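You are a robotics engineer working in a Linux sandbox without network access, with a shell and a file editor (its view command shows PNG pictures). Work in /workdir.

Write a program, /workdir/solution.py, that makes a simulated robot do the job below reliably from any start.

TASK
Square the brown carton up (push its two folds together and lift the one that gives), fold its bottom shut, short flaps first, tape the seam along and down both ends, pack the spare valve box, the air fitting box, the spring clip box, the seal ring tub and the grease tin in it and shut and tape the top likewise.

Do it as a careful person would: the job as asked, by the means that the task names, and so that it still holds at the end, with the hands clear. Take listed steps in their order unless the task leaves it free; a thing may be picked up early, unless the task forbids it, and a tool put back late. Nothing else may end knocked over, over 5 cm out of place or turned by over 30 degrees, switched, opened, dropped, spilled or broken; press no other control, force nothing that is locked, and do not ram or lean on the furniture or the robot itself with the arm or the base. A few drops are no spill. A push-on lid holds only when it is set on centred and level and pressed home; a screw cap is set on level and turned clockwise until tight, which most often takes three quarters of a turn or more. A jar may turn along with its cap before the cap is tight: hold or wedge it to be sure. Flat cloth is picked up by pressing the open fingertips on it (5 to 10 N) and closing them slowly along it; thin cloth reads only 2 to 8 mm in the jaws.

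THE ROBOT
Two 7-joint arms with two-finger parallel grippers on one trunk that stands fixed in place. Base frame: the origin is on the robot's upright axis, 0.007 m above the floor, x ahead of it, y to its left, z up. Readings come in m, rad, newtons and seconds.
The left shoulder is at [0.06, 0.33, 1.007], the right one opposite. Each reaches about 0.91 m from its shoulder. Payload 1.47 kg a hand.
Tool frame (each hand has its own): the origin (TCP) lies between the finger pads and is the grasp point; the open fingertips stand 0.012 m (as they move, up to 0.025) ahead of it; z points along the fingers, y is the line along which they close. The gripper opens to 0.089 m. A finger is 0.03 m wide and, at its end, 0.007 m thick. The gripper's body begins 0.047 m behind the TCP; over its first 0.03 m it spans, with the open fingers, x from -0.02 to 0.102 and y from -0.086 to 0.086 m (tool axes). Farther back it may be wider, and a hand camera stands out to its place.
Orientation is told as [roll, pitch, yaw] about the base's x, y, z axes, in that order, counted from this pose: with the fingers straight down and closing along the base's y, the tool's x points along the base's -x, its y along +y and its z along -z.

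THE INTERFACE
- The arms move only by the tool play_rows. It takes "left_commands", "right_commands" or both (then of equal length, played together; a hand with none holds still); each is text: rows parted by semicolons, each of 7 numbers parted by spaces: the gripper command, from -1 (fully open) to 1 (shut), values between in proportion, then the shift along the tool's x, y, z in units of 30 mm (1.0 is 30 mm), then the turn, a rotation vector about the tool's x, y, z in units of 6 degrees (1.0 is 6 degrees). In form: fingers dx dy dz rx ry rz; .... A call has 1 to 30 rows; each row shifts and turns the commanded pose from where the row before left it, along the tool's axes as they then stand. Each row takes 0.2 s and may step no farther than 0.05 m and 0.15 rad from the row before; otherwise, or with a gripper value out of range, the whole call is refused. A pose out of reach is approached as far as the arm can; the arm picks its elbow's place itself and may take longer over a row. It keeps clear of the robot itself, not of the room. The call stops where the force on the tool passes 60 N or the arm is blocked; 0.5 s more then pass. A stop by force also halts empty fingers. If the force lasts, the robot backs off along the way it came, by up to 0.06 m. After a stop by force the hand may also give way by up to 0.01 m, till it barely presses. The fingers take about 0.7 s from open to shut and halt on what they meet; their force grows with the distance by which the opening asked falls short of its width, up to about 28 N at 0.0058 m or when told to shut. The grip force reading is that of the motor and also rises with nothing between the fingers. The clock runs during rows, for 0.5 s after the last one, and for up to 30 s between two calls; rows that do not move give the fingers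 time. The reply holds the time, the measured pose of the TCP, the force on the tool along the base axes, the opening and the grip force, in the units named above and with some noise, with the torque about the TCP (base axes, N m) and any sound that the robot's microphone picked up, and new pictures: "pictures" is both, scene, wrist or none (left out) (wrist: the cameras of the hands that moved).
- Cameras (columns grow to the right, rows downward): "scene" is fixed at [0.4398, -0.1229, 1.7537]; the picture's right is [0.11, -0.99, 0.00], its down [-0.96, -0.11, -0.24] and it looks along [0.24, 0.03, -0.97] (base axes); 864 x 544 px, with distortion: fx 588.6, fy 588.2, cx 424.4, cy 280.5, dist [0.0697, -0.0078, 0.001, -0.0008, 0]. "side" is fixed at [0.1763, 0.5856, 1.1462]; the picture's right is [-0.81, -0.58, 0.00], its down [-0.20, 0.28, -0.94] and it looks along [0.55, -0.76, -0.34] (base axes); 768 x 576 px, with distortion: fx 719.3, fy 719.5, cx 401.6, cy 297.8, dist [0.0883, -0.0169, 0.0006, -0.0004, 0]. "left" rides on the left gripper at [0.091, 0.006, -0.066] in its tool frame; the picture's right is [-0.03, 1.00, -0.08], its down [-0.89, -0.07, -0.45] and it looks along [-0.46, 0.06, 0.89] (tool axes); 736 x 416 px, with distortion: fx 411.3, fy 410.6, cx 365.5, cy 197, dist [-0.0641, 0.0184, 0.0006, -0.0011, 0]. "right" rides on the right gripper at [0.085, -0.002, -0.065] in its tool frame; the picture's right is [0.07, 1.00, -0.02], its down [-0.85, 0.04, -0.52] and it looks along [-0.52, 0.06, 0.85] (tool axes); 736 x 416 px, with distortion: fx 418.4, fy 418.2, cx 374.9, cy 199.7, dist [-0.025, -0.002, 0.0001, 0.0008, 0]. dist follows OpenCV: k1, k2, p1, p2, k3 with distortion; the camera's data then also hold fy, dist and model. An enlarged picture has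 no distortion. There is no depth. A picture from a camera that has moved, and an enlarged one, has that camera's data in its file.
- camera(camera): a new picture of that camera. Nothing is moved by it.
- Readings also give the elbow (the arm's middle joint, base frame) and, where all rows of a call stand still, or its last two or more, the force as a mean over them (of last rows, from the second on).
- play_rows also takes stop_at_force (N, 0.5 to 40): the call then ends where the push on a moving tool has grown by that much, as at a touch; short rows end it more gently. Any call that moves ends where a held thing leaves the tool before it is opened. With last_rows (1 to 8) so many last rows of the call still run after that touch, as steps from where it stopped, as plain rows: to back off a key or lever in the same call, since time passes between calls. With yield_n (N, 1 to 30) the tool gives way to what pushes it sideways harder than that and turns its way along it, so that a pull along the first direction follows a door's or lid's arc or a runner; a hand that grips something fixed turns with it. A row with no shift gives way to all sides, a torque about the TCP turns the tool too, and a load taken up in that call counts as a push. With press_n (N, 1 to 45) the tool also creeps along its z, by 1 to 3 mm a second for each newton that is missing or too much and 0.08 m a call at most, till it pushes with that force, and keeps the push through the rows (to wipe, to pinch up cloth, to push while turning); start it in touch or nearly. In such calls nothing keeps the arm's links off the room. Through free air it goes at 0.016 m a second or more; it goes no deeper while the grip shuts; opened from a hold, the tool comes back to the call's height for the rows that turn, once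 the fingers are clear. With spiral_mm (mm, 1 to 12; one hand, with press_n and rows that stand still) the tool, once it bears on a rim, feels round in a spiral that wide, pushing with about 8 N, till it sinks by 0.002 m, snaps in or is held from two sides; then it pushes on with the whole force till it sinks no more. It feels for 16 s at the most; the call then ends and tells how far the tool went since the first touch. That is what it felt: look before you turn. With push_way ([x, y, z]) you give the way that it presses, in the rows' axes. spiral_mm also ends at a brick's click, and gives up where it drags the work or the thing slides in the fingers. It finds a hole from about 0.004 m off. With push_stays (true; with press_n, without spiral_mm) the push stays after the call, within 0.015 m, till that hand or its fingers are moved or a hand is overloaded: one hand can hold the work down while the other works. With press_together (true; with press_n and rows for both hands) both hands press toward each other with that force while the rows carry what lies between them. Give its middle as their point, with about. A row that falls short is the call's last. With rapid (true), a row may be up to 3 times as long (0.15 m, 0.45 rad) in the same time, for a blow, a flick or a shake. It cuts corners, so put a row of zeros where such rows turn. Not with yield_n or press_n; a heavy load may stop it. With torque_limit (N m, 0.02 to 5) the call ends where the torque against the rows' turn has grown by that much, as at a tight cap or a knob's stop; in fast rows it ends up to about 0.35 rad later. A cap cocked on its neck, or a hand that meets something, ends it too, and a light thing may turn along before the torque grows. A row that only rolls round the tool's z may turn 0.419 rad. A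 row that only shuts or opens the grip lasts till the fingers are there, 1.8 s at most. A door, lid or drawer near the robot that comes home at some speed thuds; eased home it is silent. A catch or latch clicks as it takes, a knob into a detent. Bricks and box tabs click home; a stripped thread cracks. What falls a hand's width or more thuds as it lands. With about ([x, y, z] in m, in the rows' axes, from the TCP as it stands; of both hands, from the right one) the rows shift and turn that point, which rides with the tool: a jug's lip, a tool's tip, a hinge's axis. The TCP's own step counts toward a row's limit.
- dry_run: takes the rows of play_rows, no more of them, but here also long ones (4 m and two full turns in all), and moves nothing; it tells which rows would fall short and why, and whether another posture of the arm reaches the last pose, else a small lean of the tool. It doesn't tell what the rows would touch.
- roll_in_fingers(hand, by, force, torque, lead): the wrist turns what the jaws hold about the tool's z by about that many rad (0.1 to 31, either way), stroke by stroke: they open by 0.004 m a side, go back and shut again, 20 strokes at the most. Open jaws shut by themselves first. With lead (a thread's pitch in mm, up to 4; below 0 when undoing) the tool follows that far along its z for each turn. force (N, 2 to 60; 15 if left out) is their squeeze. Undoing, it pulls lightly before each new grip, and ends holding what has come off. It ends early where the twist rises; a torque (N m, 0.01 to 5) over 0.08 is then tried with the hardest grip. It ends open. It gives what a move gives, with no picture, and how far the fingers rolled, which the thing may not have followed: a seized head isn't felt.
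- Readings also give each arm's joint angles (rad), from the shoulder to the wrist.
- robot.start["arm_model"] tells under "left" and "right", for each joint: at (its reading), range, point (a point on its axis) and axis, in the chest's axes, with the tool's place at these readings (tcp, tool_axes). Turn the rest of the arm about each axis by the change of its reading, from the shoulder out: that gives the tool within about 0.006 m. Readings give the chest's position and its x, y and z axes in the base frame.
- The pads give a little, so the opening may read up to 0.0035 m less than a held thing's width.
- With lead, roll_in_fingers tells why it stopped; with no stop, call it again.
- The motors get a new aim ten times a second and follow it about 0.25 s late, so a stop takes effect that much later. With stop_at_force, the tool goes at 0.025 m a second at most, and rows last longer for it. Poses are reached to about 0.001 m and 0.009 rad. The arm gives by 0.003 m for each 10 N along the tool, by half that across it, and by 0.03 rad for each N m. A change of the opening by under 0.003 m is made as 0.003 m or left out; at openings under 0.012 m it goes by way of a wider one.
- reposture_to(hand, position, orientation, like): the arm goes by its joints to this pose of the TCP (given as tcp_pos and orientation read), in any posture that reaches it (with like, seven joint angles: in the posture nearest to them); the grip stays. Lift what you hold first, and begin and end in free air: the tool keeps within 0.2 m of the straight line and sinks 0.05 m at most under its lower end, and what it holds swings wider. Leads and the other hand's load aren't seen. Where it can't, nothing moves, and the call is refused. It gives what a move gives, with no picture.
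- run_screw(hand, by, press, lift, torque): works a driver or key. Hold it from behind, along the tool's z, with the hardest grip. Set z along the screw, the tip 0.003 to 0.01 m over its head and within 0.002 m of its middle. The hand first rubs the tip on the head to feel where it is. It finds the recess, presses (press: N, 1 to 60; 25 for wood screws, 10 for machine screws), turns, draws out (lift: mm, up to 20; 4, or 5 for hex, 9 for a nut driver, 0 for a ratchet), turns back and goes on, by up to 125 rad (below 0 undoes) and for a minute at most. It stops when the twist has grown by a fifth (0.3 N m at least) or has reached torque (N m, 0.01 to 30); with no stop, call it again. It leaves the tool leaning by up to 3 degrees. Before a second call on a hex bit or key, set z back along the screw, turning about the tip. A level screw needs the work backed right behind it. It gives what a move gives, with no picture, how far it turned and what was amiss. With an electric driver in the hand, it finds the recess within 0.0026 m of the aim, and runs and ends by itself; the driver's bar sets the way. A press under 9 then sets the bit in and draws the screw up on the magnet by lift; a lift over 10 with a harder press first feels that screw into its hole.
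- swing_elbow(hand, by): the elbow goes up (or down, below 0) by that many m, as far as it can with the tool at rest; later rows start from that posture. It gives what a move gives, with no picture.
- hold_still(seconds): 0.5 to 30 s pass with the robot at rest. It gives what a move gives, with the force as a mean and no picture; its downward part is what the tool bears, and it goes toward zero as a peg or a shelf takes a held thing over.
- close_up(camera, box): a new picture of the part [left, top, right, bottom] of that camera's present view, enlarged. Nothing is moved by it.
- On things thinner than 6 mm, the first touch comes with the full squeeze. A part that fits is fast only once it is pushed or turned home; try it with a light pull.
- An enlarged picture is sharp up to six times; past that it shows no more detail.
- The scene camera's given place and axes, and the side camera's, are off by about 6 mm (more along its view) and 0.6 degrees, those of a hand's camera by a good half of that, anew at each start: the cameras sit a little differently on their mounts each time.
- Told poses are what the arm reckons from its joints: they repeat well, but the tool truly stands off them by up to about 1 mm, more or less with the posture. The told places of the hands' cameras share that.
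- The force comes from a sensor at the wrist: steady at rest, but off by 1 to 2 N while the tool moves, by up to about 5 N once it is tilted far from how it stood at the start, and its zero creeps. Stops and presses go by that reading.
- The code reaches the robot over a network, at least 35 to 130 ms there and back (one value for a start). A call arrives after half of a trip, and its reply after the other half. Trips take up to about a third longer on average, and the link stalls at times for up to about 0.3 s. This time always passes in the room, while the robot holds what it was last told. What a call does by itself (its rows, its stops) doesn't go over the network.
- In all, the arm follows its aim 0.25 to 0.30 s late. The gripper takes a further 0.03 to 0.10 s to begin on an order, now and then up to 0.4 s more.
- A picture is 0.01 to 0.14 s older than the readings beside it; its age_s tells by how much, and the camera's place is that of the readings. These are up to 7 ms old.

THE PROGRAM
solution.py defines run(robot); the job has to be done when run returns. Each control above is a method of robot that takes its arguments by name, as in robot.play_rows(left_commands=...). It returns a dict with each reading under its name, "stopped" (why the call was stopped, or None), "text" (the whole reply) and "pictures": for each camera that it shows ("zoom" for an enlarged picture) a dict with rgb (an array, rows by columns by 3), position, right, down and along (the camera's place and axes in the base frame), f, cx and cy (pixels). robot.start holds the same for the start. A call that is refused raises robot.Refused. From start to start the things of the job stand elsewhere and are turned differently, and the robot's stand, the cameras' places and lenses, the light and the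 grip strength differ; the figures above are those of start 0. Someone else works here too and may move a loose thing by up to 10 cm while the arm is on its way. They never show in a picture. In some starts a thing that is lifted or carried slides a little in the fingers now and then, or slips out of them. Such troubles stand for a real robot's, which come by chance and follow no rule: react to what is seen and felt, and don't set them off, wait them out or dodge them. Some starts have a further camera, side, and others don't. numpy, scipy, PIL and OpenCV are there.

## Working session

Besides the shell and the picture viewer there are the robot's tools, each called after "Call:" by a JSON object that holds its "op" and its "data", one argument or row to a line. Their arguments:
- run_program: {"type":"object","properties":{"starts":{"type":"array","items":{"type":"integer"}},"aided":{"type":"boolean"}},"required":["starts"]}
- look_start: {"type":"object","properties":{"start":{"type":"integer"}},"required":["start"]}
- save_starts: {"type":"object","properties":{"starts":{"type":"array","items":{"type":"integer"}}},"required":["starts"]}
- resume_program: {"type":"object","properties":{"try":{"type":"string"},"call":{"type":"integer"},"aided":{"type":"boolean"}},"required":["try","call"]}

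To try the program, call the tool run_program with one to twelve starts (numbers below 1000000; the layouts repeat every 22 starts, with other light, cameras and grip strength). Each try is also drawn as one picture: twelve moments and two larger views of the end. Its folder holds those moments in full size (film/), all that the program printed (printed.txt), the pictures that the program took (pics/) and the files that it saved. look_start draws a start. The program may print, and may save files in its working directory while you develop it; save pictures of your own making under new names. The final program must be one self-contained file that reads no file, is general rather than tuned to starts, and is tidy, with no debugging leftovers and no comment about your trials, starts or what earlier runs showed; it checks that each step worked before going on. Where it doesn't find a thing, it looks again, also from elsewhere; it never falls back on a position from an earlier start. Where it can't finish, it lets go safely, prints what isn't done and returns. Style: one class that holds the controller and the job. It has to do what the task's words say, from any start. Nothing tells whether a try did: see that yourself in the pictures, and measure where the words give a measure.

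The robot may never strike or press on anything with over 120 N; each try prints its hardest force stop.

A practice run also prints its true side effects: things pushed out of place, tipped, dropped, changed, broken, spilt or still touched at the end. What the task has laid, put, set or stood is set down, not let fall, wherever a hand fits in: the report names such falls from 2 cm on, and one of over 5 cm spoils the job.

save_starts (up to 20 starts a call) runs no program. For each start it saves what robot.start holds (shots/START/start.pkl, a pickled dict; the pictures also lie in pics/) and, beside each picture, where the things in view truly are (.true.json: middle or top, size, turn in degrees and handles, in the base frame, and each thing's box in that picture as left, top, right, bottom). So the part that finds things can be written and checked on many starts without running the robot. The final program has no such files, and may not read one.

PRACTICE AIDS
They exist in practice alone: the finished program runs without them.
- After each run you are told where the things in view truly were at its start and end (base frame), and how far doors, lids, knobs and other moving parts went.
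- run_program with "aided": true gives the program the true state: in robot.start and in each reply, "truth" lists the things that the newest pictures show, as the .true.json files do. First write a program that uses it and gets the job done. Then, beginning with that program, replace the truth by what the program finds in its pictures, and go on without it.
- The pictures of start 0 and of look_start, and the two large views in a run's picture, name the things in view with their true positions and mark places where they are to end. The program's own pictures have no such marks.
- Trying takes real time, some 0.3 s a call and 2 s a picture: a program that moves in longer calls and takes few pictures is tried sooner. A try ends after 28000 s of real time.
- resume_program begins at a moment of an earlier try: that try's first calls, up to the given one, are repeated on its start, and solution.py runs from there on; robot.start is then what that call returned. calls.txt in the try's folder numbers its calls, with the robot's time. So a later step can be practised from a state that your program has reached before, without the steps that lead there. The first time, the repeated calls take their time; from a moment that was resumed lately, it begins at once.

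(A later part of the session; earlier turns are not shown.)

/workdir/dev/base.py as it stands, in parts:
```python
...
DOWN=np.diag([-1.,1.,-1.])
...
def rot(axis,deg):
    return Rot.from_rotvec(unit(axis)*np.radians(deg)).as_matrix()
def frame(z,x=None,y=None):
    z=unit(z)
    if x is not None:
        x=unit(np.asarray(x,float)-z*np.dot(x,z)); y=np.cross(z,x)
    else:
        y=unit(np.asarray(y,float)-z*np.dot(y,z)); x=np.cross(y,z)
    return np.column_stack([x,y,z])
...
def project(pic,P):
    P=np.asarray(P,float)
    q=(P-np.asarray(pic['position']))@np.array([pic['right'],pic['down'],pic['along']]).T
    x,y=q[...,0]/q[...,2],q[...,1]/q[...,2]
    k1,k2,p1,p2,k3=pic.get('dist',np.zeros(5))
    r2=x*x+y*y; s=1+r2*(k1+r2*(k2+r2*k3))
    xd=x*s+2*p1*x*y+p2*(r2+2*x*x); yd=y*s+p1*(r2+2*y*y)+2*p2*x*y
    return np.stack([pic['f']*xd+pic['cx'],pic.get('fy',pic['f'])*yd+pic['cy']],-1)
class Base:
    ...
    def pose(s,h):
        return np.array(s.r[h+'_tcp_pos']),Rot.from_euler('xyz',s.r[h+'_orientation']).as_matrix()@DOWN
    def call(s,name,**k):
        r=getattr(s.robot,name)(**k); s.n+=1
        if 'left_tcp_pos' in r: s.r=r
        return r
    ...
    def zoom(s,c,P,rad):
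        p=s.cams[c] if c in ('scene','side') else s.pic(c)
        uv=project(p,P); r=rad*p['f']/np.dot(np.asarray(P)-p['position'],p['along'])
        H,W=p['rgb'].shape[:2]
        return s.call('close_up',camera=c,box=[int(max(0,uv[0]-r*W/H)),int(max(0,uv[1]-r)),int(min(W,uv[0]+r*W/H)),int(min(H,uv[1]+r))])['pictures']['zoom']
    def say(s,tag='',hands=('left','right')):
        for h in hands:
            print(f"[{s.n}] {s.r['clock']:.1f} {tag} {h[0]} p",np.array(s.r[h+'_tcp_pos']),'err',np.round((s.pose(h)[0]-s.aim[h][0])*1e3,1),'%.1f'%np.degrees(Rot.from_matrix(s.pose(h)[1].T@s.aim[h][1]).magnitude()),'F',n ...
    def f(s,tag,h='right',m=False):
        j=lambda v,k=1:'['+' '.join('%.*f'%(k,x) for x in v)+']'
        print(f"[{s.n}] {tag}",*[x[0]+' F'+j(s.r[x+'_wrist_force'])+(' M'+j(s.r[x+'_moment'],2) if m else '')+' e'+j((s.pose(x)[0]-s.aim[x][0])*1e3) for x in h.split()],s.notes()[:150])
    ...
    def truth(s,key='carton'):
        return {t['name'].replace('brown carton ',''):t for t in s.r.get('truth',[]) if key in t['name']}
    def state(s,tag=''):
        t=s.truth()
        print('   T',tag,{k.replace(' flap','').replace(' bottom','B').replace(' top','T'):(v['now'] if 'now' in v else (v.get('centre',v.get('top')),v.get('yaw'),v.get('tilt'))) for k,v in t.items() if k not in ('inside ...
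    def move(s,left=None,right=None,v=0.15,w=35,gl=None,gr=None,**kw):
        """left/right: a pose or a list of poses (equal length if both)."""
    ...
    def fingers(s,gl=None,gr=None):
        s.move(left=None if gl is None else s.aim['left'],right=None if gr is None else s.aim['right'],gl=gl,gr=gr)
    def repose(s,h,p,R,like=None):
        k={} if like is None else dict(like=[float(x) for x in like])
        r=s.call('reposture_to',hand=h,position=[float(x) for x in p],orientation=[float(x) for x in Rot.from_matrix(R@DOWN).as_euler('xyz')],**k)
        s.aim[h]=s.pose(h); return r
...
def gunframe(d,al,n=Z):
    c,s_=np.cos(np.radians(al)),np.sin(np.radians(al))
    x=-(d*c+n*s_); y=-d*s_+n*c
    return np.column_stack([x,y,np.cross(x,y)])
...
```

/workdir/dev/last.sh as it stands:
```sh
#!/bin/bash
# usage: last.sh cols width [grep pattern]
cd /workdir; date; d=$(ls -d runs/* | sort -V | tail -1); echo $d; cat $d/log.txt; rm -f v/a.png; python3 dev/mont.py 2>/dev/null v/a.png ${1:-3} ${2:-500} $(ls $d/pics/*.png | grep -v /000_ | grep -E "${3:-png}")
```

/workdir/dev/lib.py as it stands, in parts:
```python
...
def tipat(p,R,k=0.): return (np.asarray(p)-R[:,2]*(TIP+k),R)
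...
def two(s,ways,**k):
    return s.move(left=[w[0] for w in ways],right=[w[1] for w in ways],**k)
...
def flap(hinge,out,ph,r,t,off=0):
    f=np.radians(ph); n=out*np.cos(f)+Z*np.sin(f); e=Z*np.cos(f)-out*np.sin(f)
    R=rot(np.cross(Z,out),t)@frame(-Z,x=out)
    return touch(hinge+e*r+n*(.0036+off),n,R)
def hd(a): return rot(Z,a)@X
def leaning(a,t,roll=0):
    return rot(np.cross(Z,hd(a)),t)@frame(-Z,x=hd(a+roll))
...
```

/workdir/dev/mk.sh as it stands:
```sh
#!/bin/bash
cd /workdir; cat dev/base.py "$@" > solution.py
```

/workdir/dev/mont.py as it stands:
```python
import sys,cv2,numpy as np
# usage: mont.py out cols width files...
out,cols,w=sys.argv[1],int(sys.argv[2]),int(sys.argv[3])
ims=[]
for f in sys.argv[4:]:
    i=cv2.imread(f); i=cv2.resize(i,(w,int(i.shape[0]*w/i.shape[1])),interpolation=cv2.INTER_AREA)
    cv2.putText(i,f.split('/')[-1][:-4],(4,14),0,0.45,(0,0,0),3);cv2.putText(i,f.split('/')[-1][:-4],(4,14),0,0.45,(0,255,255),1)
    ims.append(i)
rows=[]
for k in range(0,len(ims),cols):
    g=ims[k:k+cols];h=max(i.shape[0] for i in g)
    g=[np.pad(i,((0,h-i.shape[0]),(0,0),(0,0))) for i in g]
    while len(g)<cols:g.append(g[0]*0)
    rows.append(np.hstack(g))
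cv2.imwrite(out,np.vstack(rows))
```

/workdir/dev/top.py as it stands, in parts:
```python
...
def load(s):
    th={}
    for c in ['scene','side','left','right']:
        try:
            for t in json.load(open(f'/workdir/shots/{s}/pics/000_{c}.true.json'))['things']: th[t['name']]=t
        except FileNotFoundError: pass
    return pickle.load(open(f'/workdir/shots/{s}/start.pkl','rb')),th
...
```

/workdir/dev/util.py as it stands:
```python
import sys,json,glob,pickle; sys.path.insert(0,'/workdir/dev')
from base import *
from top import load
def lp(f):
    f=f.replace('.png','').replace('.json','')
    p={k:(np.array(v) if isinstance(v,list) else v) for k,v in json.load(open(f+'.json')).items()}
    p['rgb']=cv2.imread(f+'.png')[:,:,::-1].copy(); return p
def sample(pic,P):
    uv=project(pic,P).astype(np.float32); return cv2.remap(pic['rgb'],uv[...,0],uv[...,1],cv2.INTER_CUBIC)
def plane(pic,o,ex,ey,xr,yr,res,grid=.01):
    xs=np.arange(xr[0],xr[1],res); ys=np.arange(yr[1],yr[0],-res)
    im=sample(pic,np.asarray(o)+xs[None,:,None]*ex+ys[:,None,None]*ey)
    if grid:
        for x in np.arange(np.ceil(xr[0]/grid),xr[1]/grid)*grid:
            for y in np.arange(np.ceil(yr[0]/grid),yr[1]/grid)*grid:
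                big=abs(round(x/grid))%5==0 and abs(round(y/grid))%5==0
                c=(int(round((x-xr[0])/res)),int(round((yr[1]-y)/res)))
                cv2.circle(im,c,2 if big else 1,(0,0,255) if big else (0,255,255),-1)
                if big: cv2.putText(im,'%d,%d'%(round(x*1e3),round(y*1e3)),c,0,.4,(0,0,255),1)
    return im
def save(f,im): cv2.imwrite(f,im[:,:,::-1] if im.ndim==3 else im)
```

```bash
cd /workdir
cat > dev/e6.py <<'E'
def main(s):
    zt=.753; H=np.array([.621,-.1,zt+.186])
    fl=lambda ph,r=.055,off=0:[flap(H+o*.12,o,ph,r,np.interp(ph,[0,90,135,170],[25,15,0,-5]),off) for o in (Y,-Y)]
    two(s,[fl(ph) for ph in (70,90,110,130)],v=.08); s.state()
    for k in range(5):
        s.call('hold_still',seconds=30); s.f('held','left')
        s.move(right=[fl(ph,off=.005)[1] for ph in range(130,50,-15)]); s.state()
        s.move(right=[fl(ph)[1] for ph in (70,90,110,130)])
    two(s,[fl(ph,off=.005) for ph in range(130,50,-15)],v=.08); s.state()
    s.call('hold_still',seconds=10); s.state()
E
dev/mk.sh dev/lib.py dev/e6.py
```

```text
(no output)
```

Call:
{"op": "resume_program", "data": {
  "try": "runs/016_start0",
  "call": 99,
  "aided": true
}}

```text
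start 0: the program ran to its end; ended at 363 s after 19 calls; force stops 0; side effects: none; picture: runs/019_start0/film.png
truly, at the start (base frame, m): brown carton middle [0.663, -0.14, 0.755], turned -93.0 degrees; spare valve box middle [0.867, 0.066, 0.772], turned 9.0 degrees; brown carton inside top [0.618, -0.138, 0.841], turned -93.0 degrees; air fitting box middle [0.684, 0.23, 0.77], turned -161.0 degrees; spring clip box middle [0.73, 0.094, 0.768], turned 33.0 degrees; seal ring tub middle [0.617, 0.053, 0.773], turned -44.0 degrees; grease tin middle [0.535, 0.214, 0.769], turned -116.0 degrees; brown carton back bottom flap middle [0.56, -0.305, 0.764], turned to 0.0 degrees (shut 90.0, open 0.0); brown carton front bottom flap middle [0.569, -0.135, 0.755], turned to 0.0 degrees (shut 90.0, open 0.0); brown carton right bottom flap middle [0.562, -0.34, 0.758], turned to -0.0 degrees (shut 90.0, open 0.0); brown carton left bottom flap middle [0.575, -0.1, 0.761], turned to 0.0 degrees (shut 90.0, open 0.0); brown carton back wall middle [0.654, -0.31, 0.764], turned to 178.0 degrees (shut 90.0, open 0.0); brown carton left wall middle [0.664, -0.105, 0.761], turned to 2.0 degrees (shut 90.0, open 0.0); brown carton back top flap middle [0.747, -0.315, 0.764], turned to 0.0 degrees (shut 90.0, open 0.0)
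truly, at the end (base frame, m): brown carton middle [0.535, -0.092, 0.889], turned -88.0 degrees; spare valve box middle [0.8, 0.3, 0.772], turned 0.0 degrees; brown carton inside top [0.622, -0.089, 0.934], turned -88.0 degrees; air fitting box middle [0.684, 0.23, 0.77], turned -161.0 degrees; spring clip box middle [0.68, 0.35, 0.768], turned 0.0 degrees; seal ring tub middle [0.561, 0.32, 0.773], turned -24.0 degrees; grease tin middle [0.535, 0.214, 0.769], turned -116.0 degrees; brown carton left bottom flap middle [0.619, -0.013, 0.947], turned to 75.8 degrees (shut 90.0, open 0.0); brown carton right bottom flap middle [0.626, -0.172, 0.945], turned to 78.4 degrees (shut 90.0, open 0.0); brown carton right wall middle [0.626, -0.214, 0.889], turned to 87.7 degrees (shut 90.0, open 0.0); brown carton left wall middle [0.619, 0.029, 0.889], turned to 87.7 degrees (shut 90.0, open 0.0); brown carton front bottom flap middle [0.535, -0.092, 0.983], turned to 0.0 degrees (shut 90.0, open 0.0); brown carton back bottom flap middle [0.709, -0.093, 0.983], turned to -0.0 degrees (shut 90.0, open 0.0); brown carton back wall middle [0.709, -0.093, 0.889], turned to 92.3 degrees (shut 90.0, open 0.0); brown carton right top flap middle [0.626, -0.214, 0.799], turned to -0.0 degrees (shut 90.0, open 0.0); brown carton left top flap middle [0.619, 0.029, 0.799], turned to 0.0 degrees (shut 90.0, open 0.0)
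truly, parts that move: brown carton back bottom flap turns from 90 (shut) to 0 (open) degrees: 0 at the start, 0 to 0 on the way, -0 at the end; brown carton front bottom flap turns from 90 (shut) to 0 (open) degrees: 0 at the start, 0 to 0 on the way, 0 at the end; brown carton right bottom flap turns from 90 (shut) to 0 (open) degrees: -0 at the start, -0 to 129.9 on the way, 78.4 at the end; brown carton left bottom flap turns from 90 (shut) to 0 (open) degrees: 0 at the start, 0 to 126.1 on the way, 75.8 at the end; brown carton back wall turns from 90 (shut) to 0 (open) degrees: 178 at the start, 90.6 to 178 on the way, 92.3 at the end; brown carton left wall turns from 90 (shut) to 0 (open) degrees: 2 at the start, 2 to 89.4 on the way, 87.7 at the end; brown carton back top flap turns from 90 (shut) to 0 (open) degrees: 0 at the start, 0 to 0.6 on the way, 0.6 at the end; brown carton right wall turns from 90 (shut) to 0 (open) degrees: 89.4 at the start, 87.7 to 89.4 on the way, 87.7 at the end
```

```bash
cd /workdir && dev/last.sh 4 450 'side|zoom'
```

```text
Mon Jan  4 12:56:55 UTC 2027
runs/019_start0
   T  {'brown carton': ([0.534, -0.101, 0.889], -90.0, 90), 'leftB': 125.1, 'rightB': 124.5, 'left wall': 88.9}
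[3] held l F[0.0 -1.4 3.4] e[0.0 -0.8 2.6] 
   T  {'brown carton': ([0.534, -0.1, 0.889], -89.0, 90), 'leftB': 126.1, 'rightB': 74.9, 'left wall': 88.8}
[6] held l F[0.3 -1.6 2.6] e[-0.1 0.2 1.7] 
   T  {'brown carton': ([0.535, -0.095, 0.889], -89.0, 90), 'leftB': 124.3, 'rightB': 77.3, 'left wall': 88.0}
[9] held l F[0.3 -1.6 2.1] e[-0.2 0.2 1.5] 
   T  {'brown carton': ([0.535, -0.094, 0.889], -89.0, 90), 'leftB': 123.5, 'rightB': 77.8, 'left wall': 87.8}
[12] held l F[0.5 -1.7 2.0] e[-0.2 0.3 1.5] 
   T  {'brown carton': ([0.535, -0.093, 0.889], -89.0, 90), 'leftB': 122.8, 'rightB': 78.3, 'left wall': 87.9}
[15] held l F[0.2 -1.8 1.8] e[-0.2 0.4 1.6] 
   T  {'brown carton': ([0.536, -0.092, 0.889], -89.0, 90), 'leftB': 122.1, 'rightB': 78.3, 'left wall': 87.7}
   T  {'brown carton': ([0.535, -0.092, 0.889], -88.0, 90), 'leftB': 75.8, 'rightB': 78.4, 'left wall': 87.7}
   T  {'brown carton': ([0.535, -0.092, 0.889], -88.0, 90), 'leftB': 75.8, 'rightB': 78.4, 'left wall': 87.7}
```

```bash
cd /workdir
cat > dev/e7.py <<'E'
def main(s):
    p,R=s.aim['left']; s.move(left=[(p+[0,.05,.1],R),([.55,.15,1.05],R)])
    cam=np.array(s.cams['side']['position']); P=np.array([.55,.15,1.03])
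    a=np.degrees(np.arctan2(*(cam-P)[1::-1]))
    for yaw,o in ((a-90,0),(a-90,.0888),(a-180,.0888),(a-180,.055),(a-180,0)):
        s.move(left=(P,frame(-Z,x=hd(yaw))),gl=o); s.fingers(gl=o)
        pic=s.zoom('side',P+Z*.07,.11); p,R=s.pose('left')
        ex=R[:,0] if yaw==a-90 else R[:,1]
        xs=np.arange(-.1,.135 if yaw==a-90 else .1,.0005); zs=np.arange(-.17,.04,.0005)
        uv=project(pic,p+xs[None,:,None]*ex+zs[:,None,None]*R[:,2]).astype(np.float32)
        im=cv2.remap(pic['rgb'],uv[...,0],uv[...,1],cv2.INTER_CUBIC); im=(255*(im/255.)**.6).astype(np.uint8)
        im[::20,::20]=(0,255,255); im[1::20,::20]=(0,255,255); im[340,::2]=(255,0,0); im[::2,200]=(255,0,0); im[40::100,::4]=(255,0,0); im[::4,::100]=(255,0,0)
        cv2.imwrite('g%02d.png'%s.n,im[:,:,::-1])
E
dev/mk.sh dev/lib.py dev/e7.py
```

```text
(no output)
```

Call:
{"op": "resume_program", "data": {
  "try": "runs/016_start0",
  "call": 99,
  "aided": true
}}

```text
start 0: the program ran to its end; ended at 195 s after 17 calls; force stops 0; side effects: none; picture: runs/020_start0/film.png
truly, at the start (base frame, m): brown carton middle [0.663, -0.14, 0.755], turned -93.0 degrees; spare valve box middle [0.867, 0.066, 0.772], turned 9.0 degrees; brown carton inside top [0.618, -0.138, 0.841], turned -93.0 degrees; air fitting box middle [0.684, 0.23, 0.77], turned -161.0 degrees; spring clip box middle [0.73, 0.094, 0.768], turned 33.0 degrees; seal ring tub middle [0.617, 0.053, 0.773], turned -44.0 degrees; grease tin middle [0.535, 0.214, 0.769], turned -116.0 degrees; brown carton back bottom flap middle [0.56, -0.305, 0.764], turned to 0.0 degrees (shut 90.0, open 0.0); brown carton front bottom flap middle [0.569, -0.135, 0.755], turned to 0.0 degrees (shut 90.0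, open 0.0); brown carton right bottom flap middle [0.562, -0.34, 0.758], turned to -0.0 degrees (shut 90.0, open 0.0); brown carton left bottom flap middle [0.575, -0.1, 0.761], turned to 0.0 degrees (shut 90.0, open 0.0); brown carton back wall middle [0.654, -0.31, 0.764], turned to 178.0 degrees (shut 90.0, open 0.0); brown carton left wall middle [0.664, -0.105, 0.761], turned to 2.0 degrees (shut 90.0, open 0.0); brown carton back top flap middle [0.747, -0.315, 0.764], turned to 0.0 degrees (shut 90.0, open 0.0)
truly, at the end (base frame, m): brown carton middle [0.534, -0.101, 0.889], turned -90.0 degrees; spare valve box middle [0.8, 0.3, 0.772], turned 0.0 degrees; brown carton inside top [0.621, -0.101, 0.934], turned -90.0 degrees; air fitting box middle [0.684, 0.23, 0.77], turned -161.0 degrees; spring clip box middle [0.68, 0.35, 0.768], turned 0.0 degrees; seal ring tub middle [0.561, 0.32, 0.773], turned -24.0 degrees; grease tin middle [0.535, 0.214, 0.769], turned -116.0 degrees; brown carton right bottom flap middle [0.621, -0.184, 0.954], turned to 64.7 degrees (shut 90.0, open 0.0); brown carton right wall middle [0.621, -0.223, 0.889], turned to 89.4 degrees (shut 90.0, open 0.0); brown carton front bottom flap middle [0.534, -0.101, 0.983], turned to 0.0 degrees (shut 90.0, open 0.0); brown carton back bottom flap middle [0.708, -0.102, 0.983], turned to 0.0 degrees (shut 90.0, open 0.0); brown carton back wall middle [0.708, -0.102, 0.889], turned to 90.6 degrees (shut 90.0, open 0.0); brown carton left bottom flap middle [0.62, -0.019, 0.954], turned to 65.1 degrees (shut 90.0, open 0.0); brown carton left wall middle [0.621, 0.02, 0.889], turned to 89.4 degrees (shut 90.0, open 0.0); brown carton front top flap middle [0.534, -0.101, 0.795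], turned to 0.6 degrees (shut 90.0, open 0.0); brown carton back top flap middle [0.707, -0.102, 0.795], turned to 0.5 degrees (shut 90.0, open 0.0)
truly, parts that move: brown carton back bottom flap turns from 90 (shut) to 0 (open) degrees: 0 at the start, 0 to 0 on the way, 0 at the end; brown carton front bottom flap turns from 90 (shut) to 0 (open) degrees: 0 at the start, 0 to 0 on the way, 0 at the end; brown carton right bottom flap turns from 90 (shut) to 0 (open) degrees: -0 at the start, -0 to 64.7 on the way, 64.7 at the end; brown carton left bottom flap turns from 90 (shut) to 0 (open) degrees: 0 at the start, 0 to 65.1 on the way, 65.1 at the end; brown carton back wall turns from 90 (shut) to 0 (open) degrees: 178 at the start, 90.6 to 178 on the way, 90.6 at the end; brown carton left wall turns from 90 (shut) to 0 (open) degrees: 2 at the start, 2 to 89.4 on the way, 89.4 at the end; brown carton back top flap turns from 90 (shut) to 0 (open) degrees: 0 at the start, 0 to 0.5 on the way, 0.5 at the end; brown carton right wall turns from 90 (shut) to 0 (open) degrees: 89.4 at the start, 89.4 to 89.4 on the way, 89.4 at the end
```

```bash
cd /workdir && dev/last.sh 4 450 'side|zoom'; python3 -c "
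import cv2,glob,numpy as np
cv2.imwrite('v/a.png',np.hstack([cv2.imread(f) for f in sorted(glob.glob('runs/020_start0/g*.png'))]))"
```

```text
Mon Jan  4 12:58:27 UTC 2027
runs/020_start0
```

View /workdir/v/a.png

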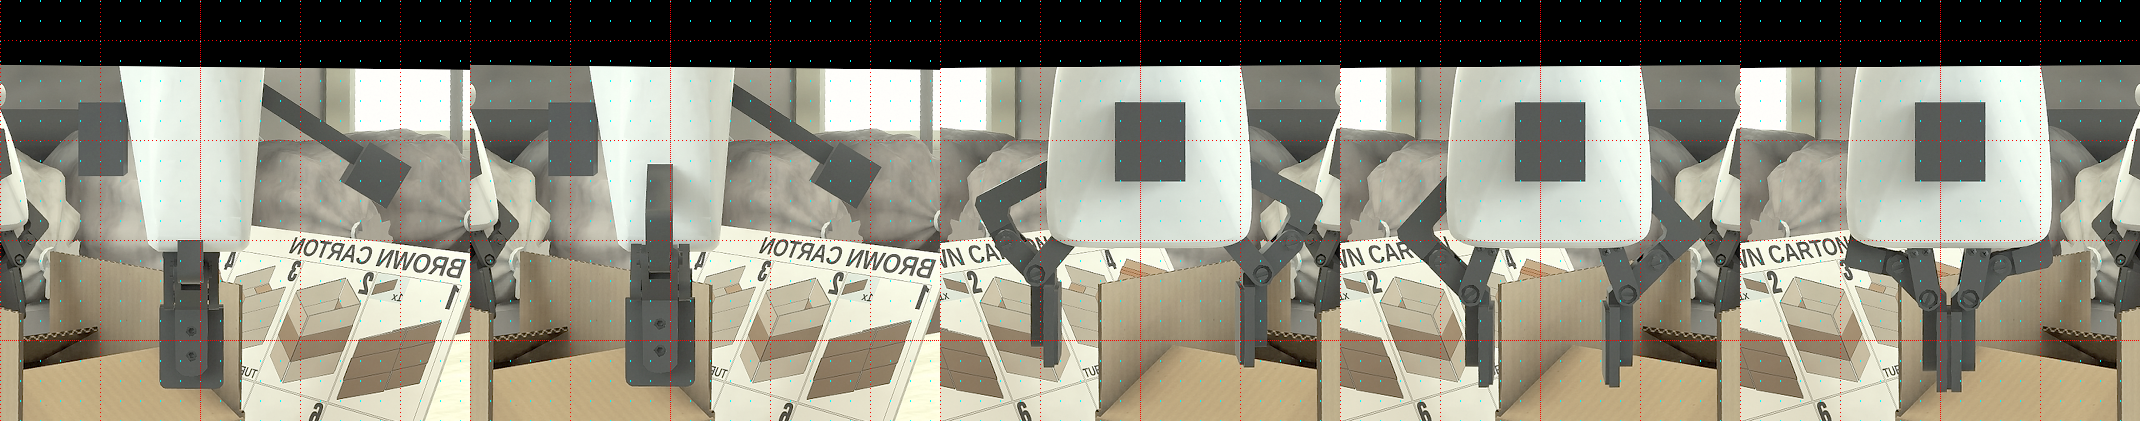

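```bash
cd /workdir
cat > dev/pk.py <<'E'
import sys; sys.path.insert(0,'/workdir/dev')
from util import *
from scipy.optimize import minimize
def hand(o):
    P=[];F=[]
    for sy in (1,-1):
        for sx in (1,-1):
            F+=[(sx*.0155,sy*(o/2+.0065),.022),(sx*.0155,sy*(o/2+.0065),-.005),(sx*.009,sy*(o/2+.0125),.012),(sx*.009,sy*(o/2+.0125),-.005)]
            P+=[(sx*.006,sy*(.054+o*.38),-.053),(sx*.02,sy*.051,-.047)]
        P+=[(-.056,sy*.017,-.082),(-.056,sy*.017,-.118),(.11,sy*.021,-.087),(.1,sy*.021,-.066),(.09,sy*.021,-.1)]
    return np.array(P+F),np.array(F)
def sdf(p,c,a,h,r):
    q=(p-c); q=np.abs(np.stack([q[:,0]*np.cos(a)+q[:,1]*np.sin(a),-q[:,0]*np.sin(a)+q[:,1]*np.cos(a)],1))-h
    return np.linalg.norm(np.maximum(q,0),axis=1)+np.minimum(q.max(1),0)-r
OUT=np.array([(x,y) for x in (-1,-.5,0,.5,1) for y in (-1,0,1)])
def cons(v,IT,free):
    m=v[-1]; V=v[:-1].reshape(-1,5); g=[]; S=[]
    for (l,w,a,p,e),(n,L,W,H) in zip(V,IT):
        rd=n in('tub','tin'); h=np.array([0,0.]) if rd else np.array([L/2,W/2]); r=W/2*rd
        ca,sa,cp,sp=np.cos(a),np.sin(a),np.cos(p),np.sin(p)
        A=np.array([[ca,-sa,0],[sa,ca,0],[0,0,1]]); R=A@np.array([[cp,0,sp],[0,-1,0],[sp,0,-cp]])
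        c=np.array([l,w]); t=np.array([l+ca*e*(1-rd),w+sa*e*(1-rd),H-.012])-R[:,2]*.012
        P,F=hand(W+.006); P=P@R.T+t; F=F@R.T+t
        top=t+R[:,2]*((.183-t[2])/R[2,2])
        ex=np.sqrt((.04/cp*A[:2,0])**2+(.045*A[:2,1])**2)
        o=(OUT*h)@A[:2,:2].T+c
        g+=[.12-np.abs(P[:,0]),.085-np.abs(P[:,1]),[.12,.085]-np.abs(top[:2])-ex,(.12-r-np.abs(o[[0,2,12,14],0]))+.002,(.085-r-np.abs(o[[0,2,12,14],1]))+.002]
        if free: g.append(o[[0,2,12,14],0]-r+.122-np.sqrt(.087**2-(.092-H)**2)+.002)
        for c2,a2,h2,r2,o2 in S:
            g+=[[sdf(F[:,:2],c2,a2,h2,r2).min()+.003,min(sdf(o,c2,a2,h2,r2).min()-r,sdf(o2,c,a,h,r).min()-r2)]]
        S.append((c,a,h,r,o))
    return (np.concatenate(g)-m)*100
if __name__=='__main__':
    sz={}
    for n in range(22):
        for k,t in load(n)[1].items():
            if 'carton' not in k and 'gun' not in k: sz.setdefault(k,[]).append(t['size'])
    if sys.argv[1]=='s':
        for k,v in sz.items(): print(k,np.min(v,0),np.max(v,0))
        sys.exit()
    ALL={'valve':(.099,.048,.04),'yellow':(.078,.052,.035),'green':(.083,.046,.031),'tub':(.052,.052,.042),'tin':(.054,.054,.033)}
    rng=np.random.default_rng(int(sys.argv[3])); free=int(sys.argv[2]); names=sys.argv[1].split(','); res=[]
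    import time; t0=time.time(); sc=np.r_[np.tile([.05,.05,1,.5,.05],len(names)),.01]
    while time.time()-t0<100:
        IT=[(n,*ALL[n]) for n in rng.permutation(names)]
        v=np.r_[np.concatenate([[rng.uniform(-.08+.06*free,.09),rng.uniform(-.04,.04),rng.uniform(-3.1,3.1),rng.uniform(-.2,.4),0] for _ in IT]),-.02]
        b=np.array([(-.1,.1),(-.07,.07),(-7,7),(-.35,.55),(-.015,.015)]*len(IT)+[(-.1,.1)])/sc[:,None]
        r=minimize(lambda v:-v[-1],v/sc,jac=lambda v:-np.eye(len(v))[-1],bounds=b,constraints=dict(type='ineq',fun=lambda v:cons(v*sc,IT,free)),method='SLSQP',options=dict(maxiter=40))
        v=r.x*sc; res.append((v[-1]+cons(v,IT,free).min()/100,IT,v))
    res.sort(key=lambda r:-r[0]); print(names,free,len(res),[round(r[0]*1e3,1) for r in res[:5]])
    for it,x in zip(res[0][1],res[0][2][:-1].reshape(-1,5)): print('  ',it[0],(x*[1e3,1e3,57.3,57.3,1e3]).round())
E
python3 dev/pk.py s; export OMP_NUM_THREADS=1; (python3 dev/pk.py valve,yellow,green,tub,tin 0 1; python3 dev/pk.py valve,yellow,tub 1 1)>/tmp/a & (python3 dev/pk.py valve,yellow,tub,tin 0 1;  python3 dev/pk.py valve,yellow,tub,tin 1 1) >/tmp/b; wait; cat /tmp/a /tmp/b | sed 's/np.float64//g'
```

```text
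spare valve box [0.088 0.043 0.035] [0.102 0.05  0.041]
air fitting box [0.069 0.046 0.031] [0.081 0.054 0.037]
spring clip box [0.074 0.041 0.028] [0.086 0.047 0.032]
seal ring tub [0.047 0.047 0.037] [0.054 0.054 0.043]
grease tin [0.048 0.048 0.03 ] [0.056 0.056 0.035]
['valve', 'yellow', 'green', 'tub', 'tin'] 0 98 [(6.0), (4.5), (3.4), (3.0), (2.7)]
   tin [  14.   45. -121.  -15.    0.]
   green [ 12. -37. -40.  28. -12.]
   valve [-58.  31. -40. -20.  -2.]
   yellow [  69.   11. -145.  -15.  -12.]
   tub [-66. -35. 219.  32.   0.]
['valve', 'yellow', 'tub'] 1 388 [(7.7), (7.7), (7.7), (7.4), (7.3)]
   yellow [   6.   34. -136.  -20.    1.]
   valve [ 63. -27. 134.  -6.   5.]
   tub [-19. -43.  55. -15.   0.]
['valve', 'yellow', 'tub', 'tin'] 0 236 [(9.7), (9.5), (9.4), (9.0), (8.9)]
   yellow [ -49.  -34. -148.   32.  -15.]
   tub [-74.  25. -38. -20.   0.]
   tin [ 62. -32. -37.  32.   0.]
   valve [ 27.  32.  30.  30. -15.]
['valve', 'yellow', 'tub', 'tin'] 1 175 [(5.4), (5.3), (5.2), (4.5), (4.4)]
   tub [ 69. -41. 132. -20.   0.]
   yellow [  71.   36. -135.  -14.    9.]
   valve [  3. -29.  45. -11.   1.]
   tin [-28.  20. -28. -20.   0.]
```

```bash
cd /workdir && sed -i 's/rng.uniform(-3.1,3.1)/rng.uniform(-.9,.9)/; s/(-7,7),(-.35,.55),(-.015,.015)/(-.9,.9),(-.3,.55),(-.008,.008)/; s/t0<100/t0<40/' dev/pk.py;  export OMP_NUM_THREADS=1; (python3 dev/pk.py valve,yellow,tub 0 1; python3 dev/pk.py valve,yellow,green,tub,tin 0 1)>/tmp/a & (python3 dev/pk.py valve,yellow,tub,tin 0 1;  python3 dev/pk.py valve,green,tub 0 1) >/tmp/b; wait; cat /tmp/a /tmp/b | sed 's/np.float64//g'
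```

```text
['valve', 'yellow', 'tub'] 0 219 [(12.2), (12.2), (12.2), (11.9), (11.9)]
   valve [26. 28. 32. 31. -8.]
   yellow [-63. -19.  31. -17.   8.]
   tub [ 60. -29. -37.  32.   0.]
['valve', 'yellow', 'green', 'tub', 'tin'] 0 40 [(3.2), (2.6), (1.3), (1.1), (0.2)]
   valve [58. 37. 31. 32. -8.]
   yellow [-73. -24.  44.  -9.   8.]
   green [ 74. -38. -47.  30.  -8.]
   tin [-24.  45. -52. -17.   0.]
   tub [ -4. -35. -36.  28.   0.]
['valve', 'yellow', 'tub', 'tin'] 0 84 [(9.2), (7.8), (7.5), (7.5), (7.3)]
   tub [45. 32. 37. 32.  0.]
   valve [-17. -26.  44.  -2.   8.]
   yellow [-66.  31. -39. -17.   8.]
   tin [ 63. -32. -38.  32.   0.]
['valve', 'green', 'tub'] 0 221 [(12.3), (12.3), (12.0), (12.0), (12.0)]
   green [34. 32. 34. 31. -8.]
   valve [-55. -21.  32. -17.   8.]
   tub [ 59. -29. -37.  31.   0.]
```

```bash
cd /workdir
cat >> dev/lib.py <<'E'
def edge(hinge,out,ph,R,k=1.,off=0):
    f=np.radians(ph); n=out*np.cos(f)+Z*np.sin(f); e=Z*np.cos(f)-out*np.sin(f)
    return tipat(hinge+e*(.0855-k*np.interp(ph,[0,30,60,90],[.009,.005,.002,0]))+n*(.0018+off),R)
E
cat > dev/e5.py <<'E'
def main(s):
    zt=.753; c=np.array([.62,-.101,zt+.1875])
    p,R=s.aim['left']; q,Q=s.aim['right']
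    RR=frame(-Z,x=-Y); g=lambda a,dz=0:(c+rot(Z,a)@[-.087,0,.07+dz],rot(Z,a)@RR)
    s.move(left=[(p+[0,.05,.06],R),(p+[0,.12,.06],R)],right=[(q+Z*.06,Q),g(1,.06),g(1)],gl=0)
    s.fingers(gr=0)
    s.move(right=[g(a) for a in range(10,61,10)])
    s.fingers(gr=.04); s.move(right=g(60,.06)); s.pic('scene'); s.state()
    d=hd(150); o=hd(60)
    RL=rot(o,-20)@frame(-Z,x=o); RR=leaning(-120,22); print(RL[:,2]@d)
    hr=c-o*.087-d*.02; hl=c+o*.087+d*.05
    p,R=edge(hr,-o,0,RR); s.move(right=[(p+Z*.03,R)],gr=0); s.move(right=(p,R),v=.04); s.f('edge'); s.state()
    for ph in (5,15,30,45,60,75,90):
        s.move(right=edge(hr,-o,ph,RR),v=.05); s.f(str(ph)); s.state()
        assert np.linalg.norm(s.r['right_wrist_force'])<30
    s.pic('side')
    p,R=edge(hl,o,0,RL); s.move(left=[(p+Z*.04,R)]); s.move(left=(p,R),v=.04); s.f('edge','left')
    s.move(right=edge(hr-o*.025,-o,90,RR),v=.04); s.f('slid'); s.state()
    for ph in (5,15,30,45,60,75,90):
        s.move(left=edge(hl,o,ph,RL),v=.05); s.f(str(ph),'left'); s.state()
        assert np.linalg.norm(s.r['left_wrist_force'])<30
    s.move(left=edge(hl,o,90,RL,off=-.012),v=.04); s.f('press','left right')
    p,R=s.aim['right']; s.move(right=[(p+Z*.03,R),(p+[0,-.25,.08],R)]); s.f('free','left'); s.state(); s.say()
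    s.pic('side'); s.zoom('scene',c,.17)
E
dev/mk.sh dev/lib.py dev/e5.py; tail -1 runs/018_start0/calls.txt
```

```text
114 240.5 s hold_still
```

Call:
{"op": "resume_program", "data": {
  "try": "runs/018_start0",
  "call": 114,
  "aided": true
}}

```text
start 0: the program ran to its end; ended at 280 s after 32 calls; force stops 0; side effects: sp carton back bottom is still touched; sp carton front bottom is still touched; picture: runs/021_start0/film.png
truly, at the start (base frame, m): brown carton middle [0.663, -0.14, 0.755], turned -93.0 degrees; spare valve box middle [0.867, 0.066, 0.772], turned 9.0 degrees; brown carton inside top [0.618, -0.138, 0.841], turned -93.0 degrees; air fitting box middle [0.684, 0.23, 0.77], turned -161.0 degrees; spring clip box middle [0.73, 0.094, 0.768], turned 33.0 degrees; seal ring tub middle [0.617, 0.053, 0.773], turned -44.0 degrees; grease tin middle [0.535, 0.214, 0.769], turned -116.0 degrees; brown carton back bottom flap middle [0.56, -0.305, 0.764], turned to 0.0 degrees (shut 90.0, open 0.0); brown carton front bottom flap middle [0.569, -0.135, 0.755], turned to 0.0 degrees (shut 90.0, open 0.0); brown carton right bottom flap middle [0.562, -0.34, 0.758], turned to -0.0 degrees (shut 90.0, open 0.0); brown carton left bottom flap middle [0.575, -0.1, 0.761], turned to 0.0 degrees (shut 90.0, open 0.0); brown carton back wall middle [0.654, -0.31, 0.764], turned to 178.0 degrees (shut 90.0, open 0.0); brown carton left wall middle [0.664, -0.105, 0.761], turned to 2.0 degrees (shut 90.0, open 0.0); brown carton back top flap middle [0.747, -0.315, 0.764], turned to 0.0 degrees (shut 90.0, open 0.0)
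truly, at the end (base frame, m): brown carton middle [0.577, -0.178, 0.889], turned -30.0 degrees; spare valve box middle [0.8, 0.3, 0.772], turned 0.0 degrees; brown carton inside top [0.62, -0.103, 0.934], turned -30.0 degrees; air fitting box middle [0.684, 0.23, 0.77], turned -161.0 degrees; spring clip box middle [0.68, 0.35, 0.768], turned 0.0 degrees; seal ring tub middle [0.561, 0.32, 0.773], turned -24.0 degrees; grease tin middle [0.535, 0.214, 0.769], turned -116.0 degrees; brown carton left bottom flap middle [0.554, -0.065, 0.926], turned to 103.0 degrees (shut 90.0, open 0.0); brown carton front bottom flap middle [0.598, -0.14, 0.939], turned to 90.6 degrees (shut 90.0, open 0.0); brown carton back bottom flap middle [0.648, -0.069, 0.94], turned to 90.5 degrees (shut 90.0, open 0.0); brown carton left wall middle [0.518, -0.043, 0.889], turned to 87.7 degrees (shut 90.0, open 0.0); brown carton back wall middle [0.67, -0.031, 0.889], turned to 92.3 degrees (shut 90.0, open 0.0); brown carton right bottom flap middle [0.693, -0.143, 0.928], turned to 101.3 degrees (shut 90.0, open 0.0); brown carton left top flap middle [0.518, -0.043, 0.799], turned to 0.0 degrees (shut 90.0, open 0.0); brown carton right wall middle [0.729, -0.166, 0.889], turned to 87.7 degrees (shut 90.0, open 0.0); brown carton front top flap middle [0.577, -0.177, 0.795], turned to 1.6 degrees (shut 90.0, open 0.0)
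truly, parts that move: brown carton back bottom flap turns from 90 (shut) to 0 (open) degrees: 0 at the start, -4.7 to 90.5 on the way, 90.5 at the end; brown carton front bottom flap turns from 90 (shut) to 0 (open) degrees: 0 at the start, 0 to 90.6 on the way, 90.6 at the end; brown carton right bottom flap turns from 90 (shut) to 0 (open) degrees: -0 at the start, -0 to 165.8 on the way, 101.3 at the end; brown carton left bottom flap turns from 90 (shut) to 0 (open) degrees: 0 at the start, 0 to 169.3 on the way, 103 at the end; brown carton back wall turns from 90 (shut) to 0 (open) degrees: 178 at the start, 90.6 to 178 on the way, 92.3 at the end; brown carton left wall turns from 90 (shut) to 0 (open) degrees: 2 at the start, 2 to 89.4 on the way, 87.7 at the end; brown carton back top flap turns from 90 (shut) to 0 (open) degrees: 0 at the start, -4.3 to 1.8 on the way, -1.6 at the end; brown carton right wall turns from 90 (shut) to 0 (open) degrees: 89.4 at the start, 87.7 to 89.4 on the way, 87.7 at the end
```

```bash
cd /workdir && dev/last.sh 4 450 'side|zoom'
```

```text
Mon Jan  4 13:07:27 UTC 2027
runs/021_start0
   T  {'brown carton': ([0.576, -0.176, 0.889], -30.0, 90), 'leftB': 102.9, 'rightB': 101.3, 'left wall': 87.7}
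-0.34202014332566877
[10] edge r F[-0.8 0.2 9.5] e[0.9 0.8 8.2] 
   T  {'brown carton': ([0.576, -0.176, 0.889], -30.0, 90), 'rightB': 101.3, 'leftB': 102.9, 'left wall': 87.7}
[11] 5 r F[-1.6 0.3 7.5] e[0.7 0.2 7.6] 
   T  {'brown carton': ([0.577, -0.175, 0.889], -30.0, 90), 'frontB': 4.5, 'rightB': 101.3, 'leftB': 102.9, 'left wall': 87.7}
[12] 15 r F[-1.9 -0.8 8.2] e[0.6 -0.8 7.3] 
   T  {'brown carton': ([0.578, -0.173, 0.889], -30.0, 90), 'frontB': 11.1, 'rightB': 101.3, 'leftB': 102.9, 'left wall': 87.9, 'frontT': -2.0}
[13] 30 r F[0.1 -1.3 7.6] e[0.9 -1.4 7.5] 
   T  {'brown carton': ([0.58, -0.171, 0.889], -30.0, 90), 'frontB': 23.7, 'rightB': 101.3, 'leftB': 102.9, 'left wall': 88.2, 'frontT': -2.8}
[14] 45 r F[1.3 -1.0 5.0] e[1.9 0.0 5.6] 
   T  {'brown carton': ([0.578, -0.174, 0.889], -30.0, 90), 'frontB': 41.4, 'rightB': 101.3, 'leftB': 102.9, 'left wall': 88.2, 'backT': 1.8}
[15] 60 r F[1.4 -0.6 3.4] e[1.4 -0.9 3.5] 
   T  {'brown carton': ([0.578, -0.175, 0.889], -30.0, 90), 'frontB': 57.1, 'rightB': 101.3, 'leftB': 102.9, 'left wall': 88.2, 'backT': 1.1}
[16] 75 r F[0.2 -1.2 2.9] e[1.5 -0.5 2.9] 
   T  {'brown carton': ([0.578, -0.175, 0.889], -30.0, 90), 'frontB': 73.5, 'rightB': 101.3, 'leftB': 102.9, 'left wall': 88.2, 'backT': 1.1}
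[17] 90 r F[0.3 -1.3 4.6] e[1.5 -0.5 3.9] 
   T  {'brown carton': ([0.578, -0.174, 0.889], -30.0, 90), 'frontB': 90.6, 'rightB': 101.3, 'leftB': 103.0, 'left wall': 88.2, 'backT': 1.6}
[20] edge l F[-2.8 0.8 10.3] e[-0.6 0.2 9.6] 
[21] slid r F[1.8 3.0 4.5] e[1.5 3.7 4.4] 
   T  {'brown carton': ([0.574, -0.181, 0.889], -30.0, 90), 'frontB': 90.6, 'rightB': 101.3, 'backB': -4.7, 'leftB': 103.0, 'left wall': 88.2, 'frontT': 4.5, 'backT': -3.5}
[22] 5 l F[-2.4 0.7 9.3] e[-0.1 0.6 9.0] 
   T  {'brown carton': ([0.574, -0.181, 0.889], -30.0, 90), 'frontB': 90.6, 'rightB': 101.3, 'backB': -1.3, 'leftB': 103.0, 'left wall': 88.1, 'frontT': 4.7, 'backT': -3.7}
[23] 15 l F[-0.3 1.4 9.2] e[1.0 0.9 9.2] 
   T  {'brown carton': ([0.574, -0.182, 0.889], -30.0, 90), 'frontB': 90.6, 'rightB': 101.3, 'backB': 6.3, 'leftB': 103.0, 'left wall': 87.9, 'frontT': 5.2, 'backT': -4.0}
[24] 30 l F[-0.6 1.6 11.1] e[1.3 1.2 10.5] 
   T  {'brown carton': ([0.573, -0.183, 0.889], -30.0, 90), 'frontB': 90.6, 'rightB': 101.3, 'backB': 19.7, 'leftB': 103.0, 'left wall': 87.7, 'frontT': 5.6, 'backT': -4.3}
[25] 45 l F[-1.9 -1.5 10.5] e[-0.4 -1.9 10.2] 
   T  {'brown carton': ([0.574, -0.182, 0.889], -30.0, 90), 'frontB': 90.6, 'rightB': 101.3, 'backB': 36.9, 'leftB': 103.0, 'left wall': 87.7, 'frontT': 4.8, 'backT': -3.4}
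[26] 60 l F[-1.9 -2.7 7.4] e[-1.3 -3.2 6.8] 
   T  {'brown carton': ([0.575, -0.179, 0.889], -30.0, 90), 'frontB': 90.6, 'backB': 55.4, 'rightB': 101.3, 'leftB': 103.0, 'left wall': 87.7, 'frontT': 2.9, 'backT': -1.6}
[27] 75 l F[-1.2 -2.8 4.9] e[-0.3 -2.7 4.8] 
   T  {'brown carton': ([0.576, -0.178, 0.889], -30.0, 90), 'frontB': 90.6, 'leftB': 103.0, 'backB': 72.0, 'rightB': 101.3, 'left wall': 87.7, 'frontT': 2.0}
[28] 90 l F[-0.4 -2.2 3.6] e[-0.1 -2.0 3.9] 
   T  {'brown carton': ([0.576, -0.178, 0.889], -30.0, 90), 'frontB': 90.6, 'leftB': 103.0, 'backB': 88.0, 'rightB': 101.3, 'left wall': 87.7, 'frontT': 2.0}
[29] press l F[-4.0 1.0 13.2] e[-0.4 -2.3 11.7] r F[1.9 2.0 3.8] e[1.5 2.7 4.4] 
[30] free l F[-3.4 1.1 13.0] e[0.4 -1.8 11.7] 
   T  {'brown carton': ([0.577, -0.178, 0.889], -30.0, 90), 'leftB': 103.0, 'frontB': 90.6, 'backB': 90.5, 'left wall': 87.7, 'rightB': 101.3, 'frontT': 1.6}
[30] 280.0  l p [ 0.5707 -0.0724  0.9646] err [ 0.4 -1.8 11.7] 0.9 F [-3.4  1.1 13. ] M [0.15 0.03 0.04] o 0.0  [0.4, 0.4, 0.3, 1.7, -0.3, 0.7, 1.9]
[30] 280.0  r p [ 0.6206 -0.3905  1.044 ] err [ 1.   1.2 -0.6] 0.1 F [ 0.6  0.  -1.8] M [0.09 0.03 0.01] o 0.0  [-0.0, 0.2, -0.2, 1.6, 0.4, 1.2, 1.7]
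```

View /workdir/v/a.png

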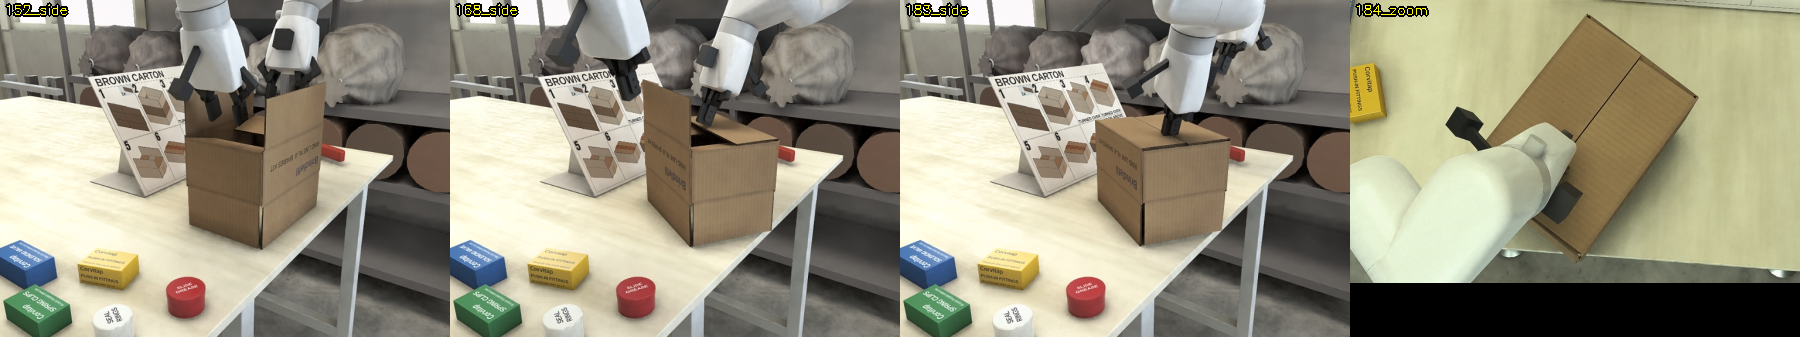

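```bash
cd /workdir
cat >> dev/lib.py <<'E'
GP=np.array([-.183,.033,0.0]); RG=rot(Y,-10)@rot(Z,180)@DOWN
def gun(c,Gn,sag=0): return (np.array(c)+Gn@GP,Gn@rot(Y,-sag)@RG)
E
cat > dev/e8.py <<'E'
def main(s):
    G=rot(Z,-20.8); g0=np.array([.744,-.55,.782])+G@[.1415,-.0505,0]
    s.move(right=[gun(g0+Z*.1,G)],gr=.05); s.pic('right'); s.move(right=gun(g0,G))
    s.fingers(gr=0); s.pic('right')
    s.move(right=gun(g0+[0,0,.25],G)); s.say('',['right'])
    c=np.array([.6235,-.1045,.942]); d=hd(150)
    s.repose('right',*gun(c-d*.1+Z*.03+hd(-120)*.15,gunframe(d,85)),like=[0,.4,-.2,1.6,1.7,1.2,1.2]); s.say('',['right'])
    s.pic('right'); print(s.truth('gun')); print(s.pose('right'))
    s.move(right=[gun(c-d*.17-Z*.04+hd(-120)*.12,gunframe(d,85)),gun(c-d*.15-Z*.05,gunframe(d,96))]); s.say('',['right'])
    s.pic('side'); s.zoom('scene',c,.17); print(s.truth('gun'))
E
dev/mk.sh dev/lib.py dev/e8.py; tail -1 runs/021_start0/calls.txt
```

```text
146 280.2 s close_up
```

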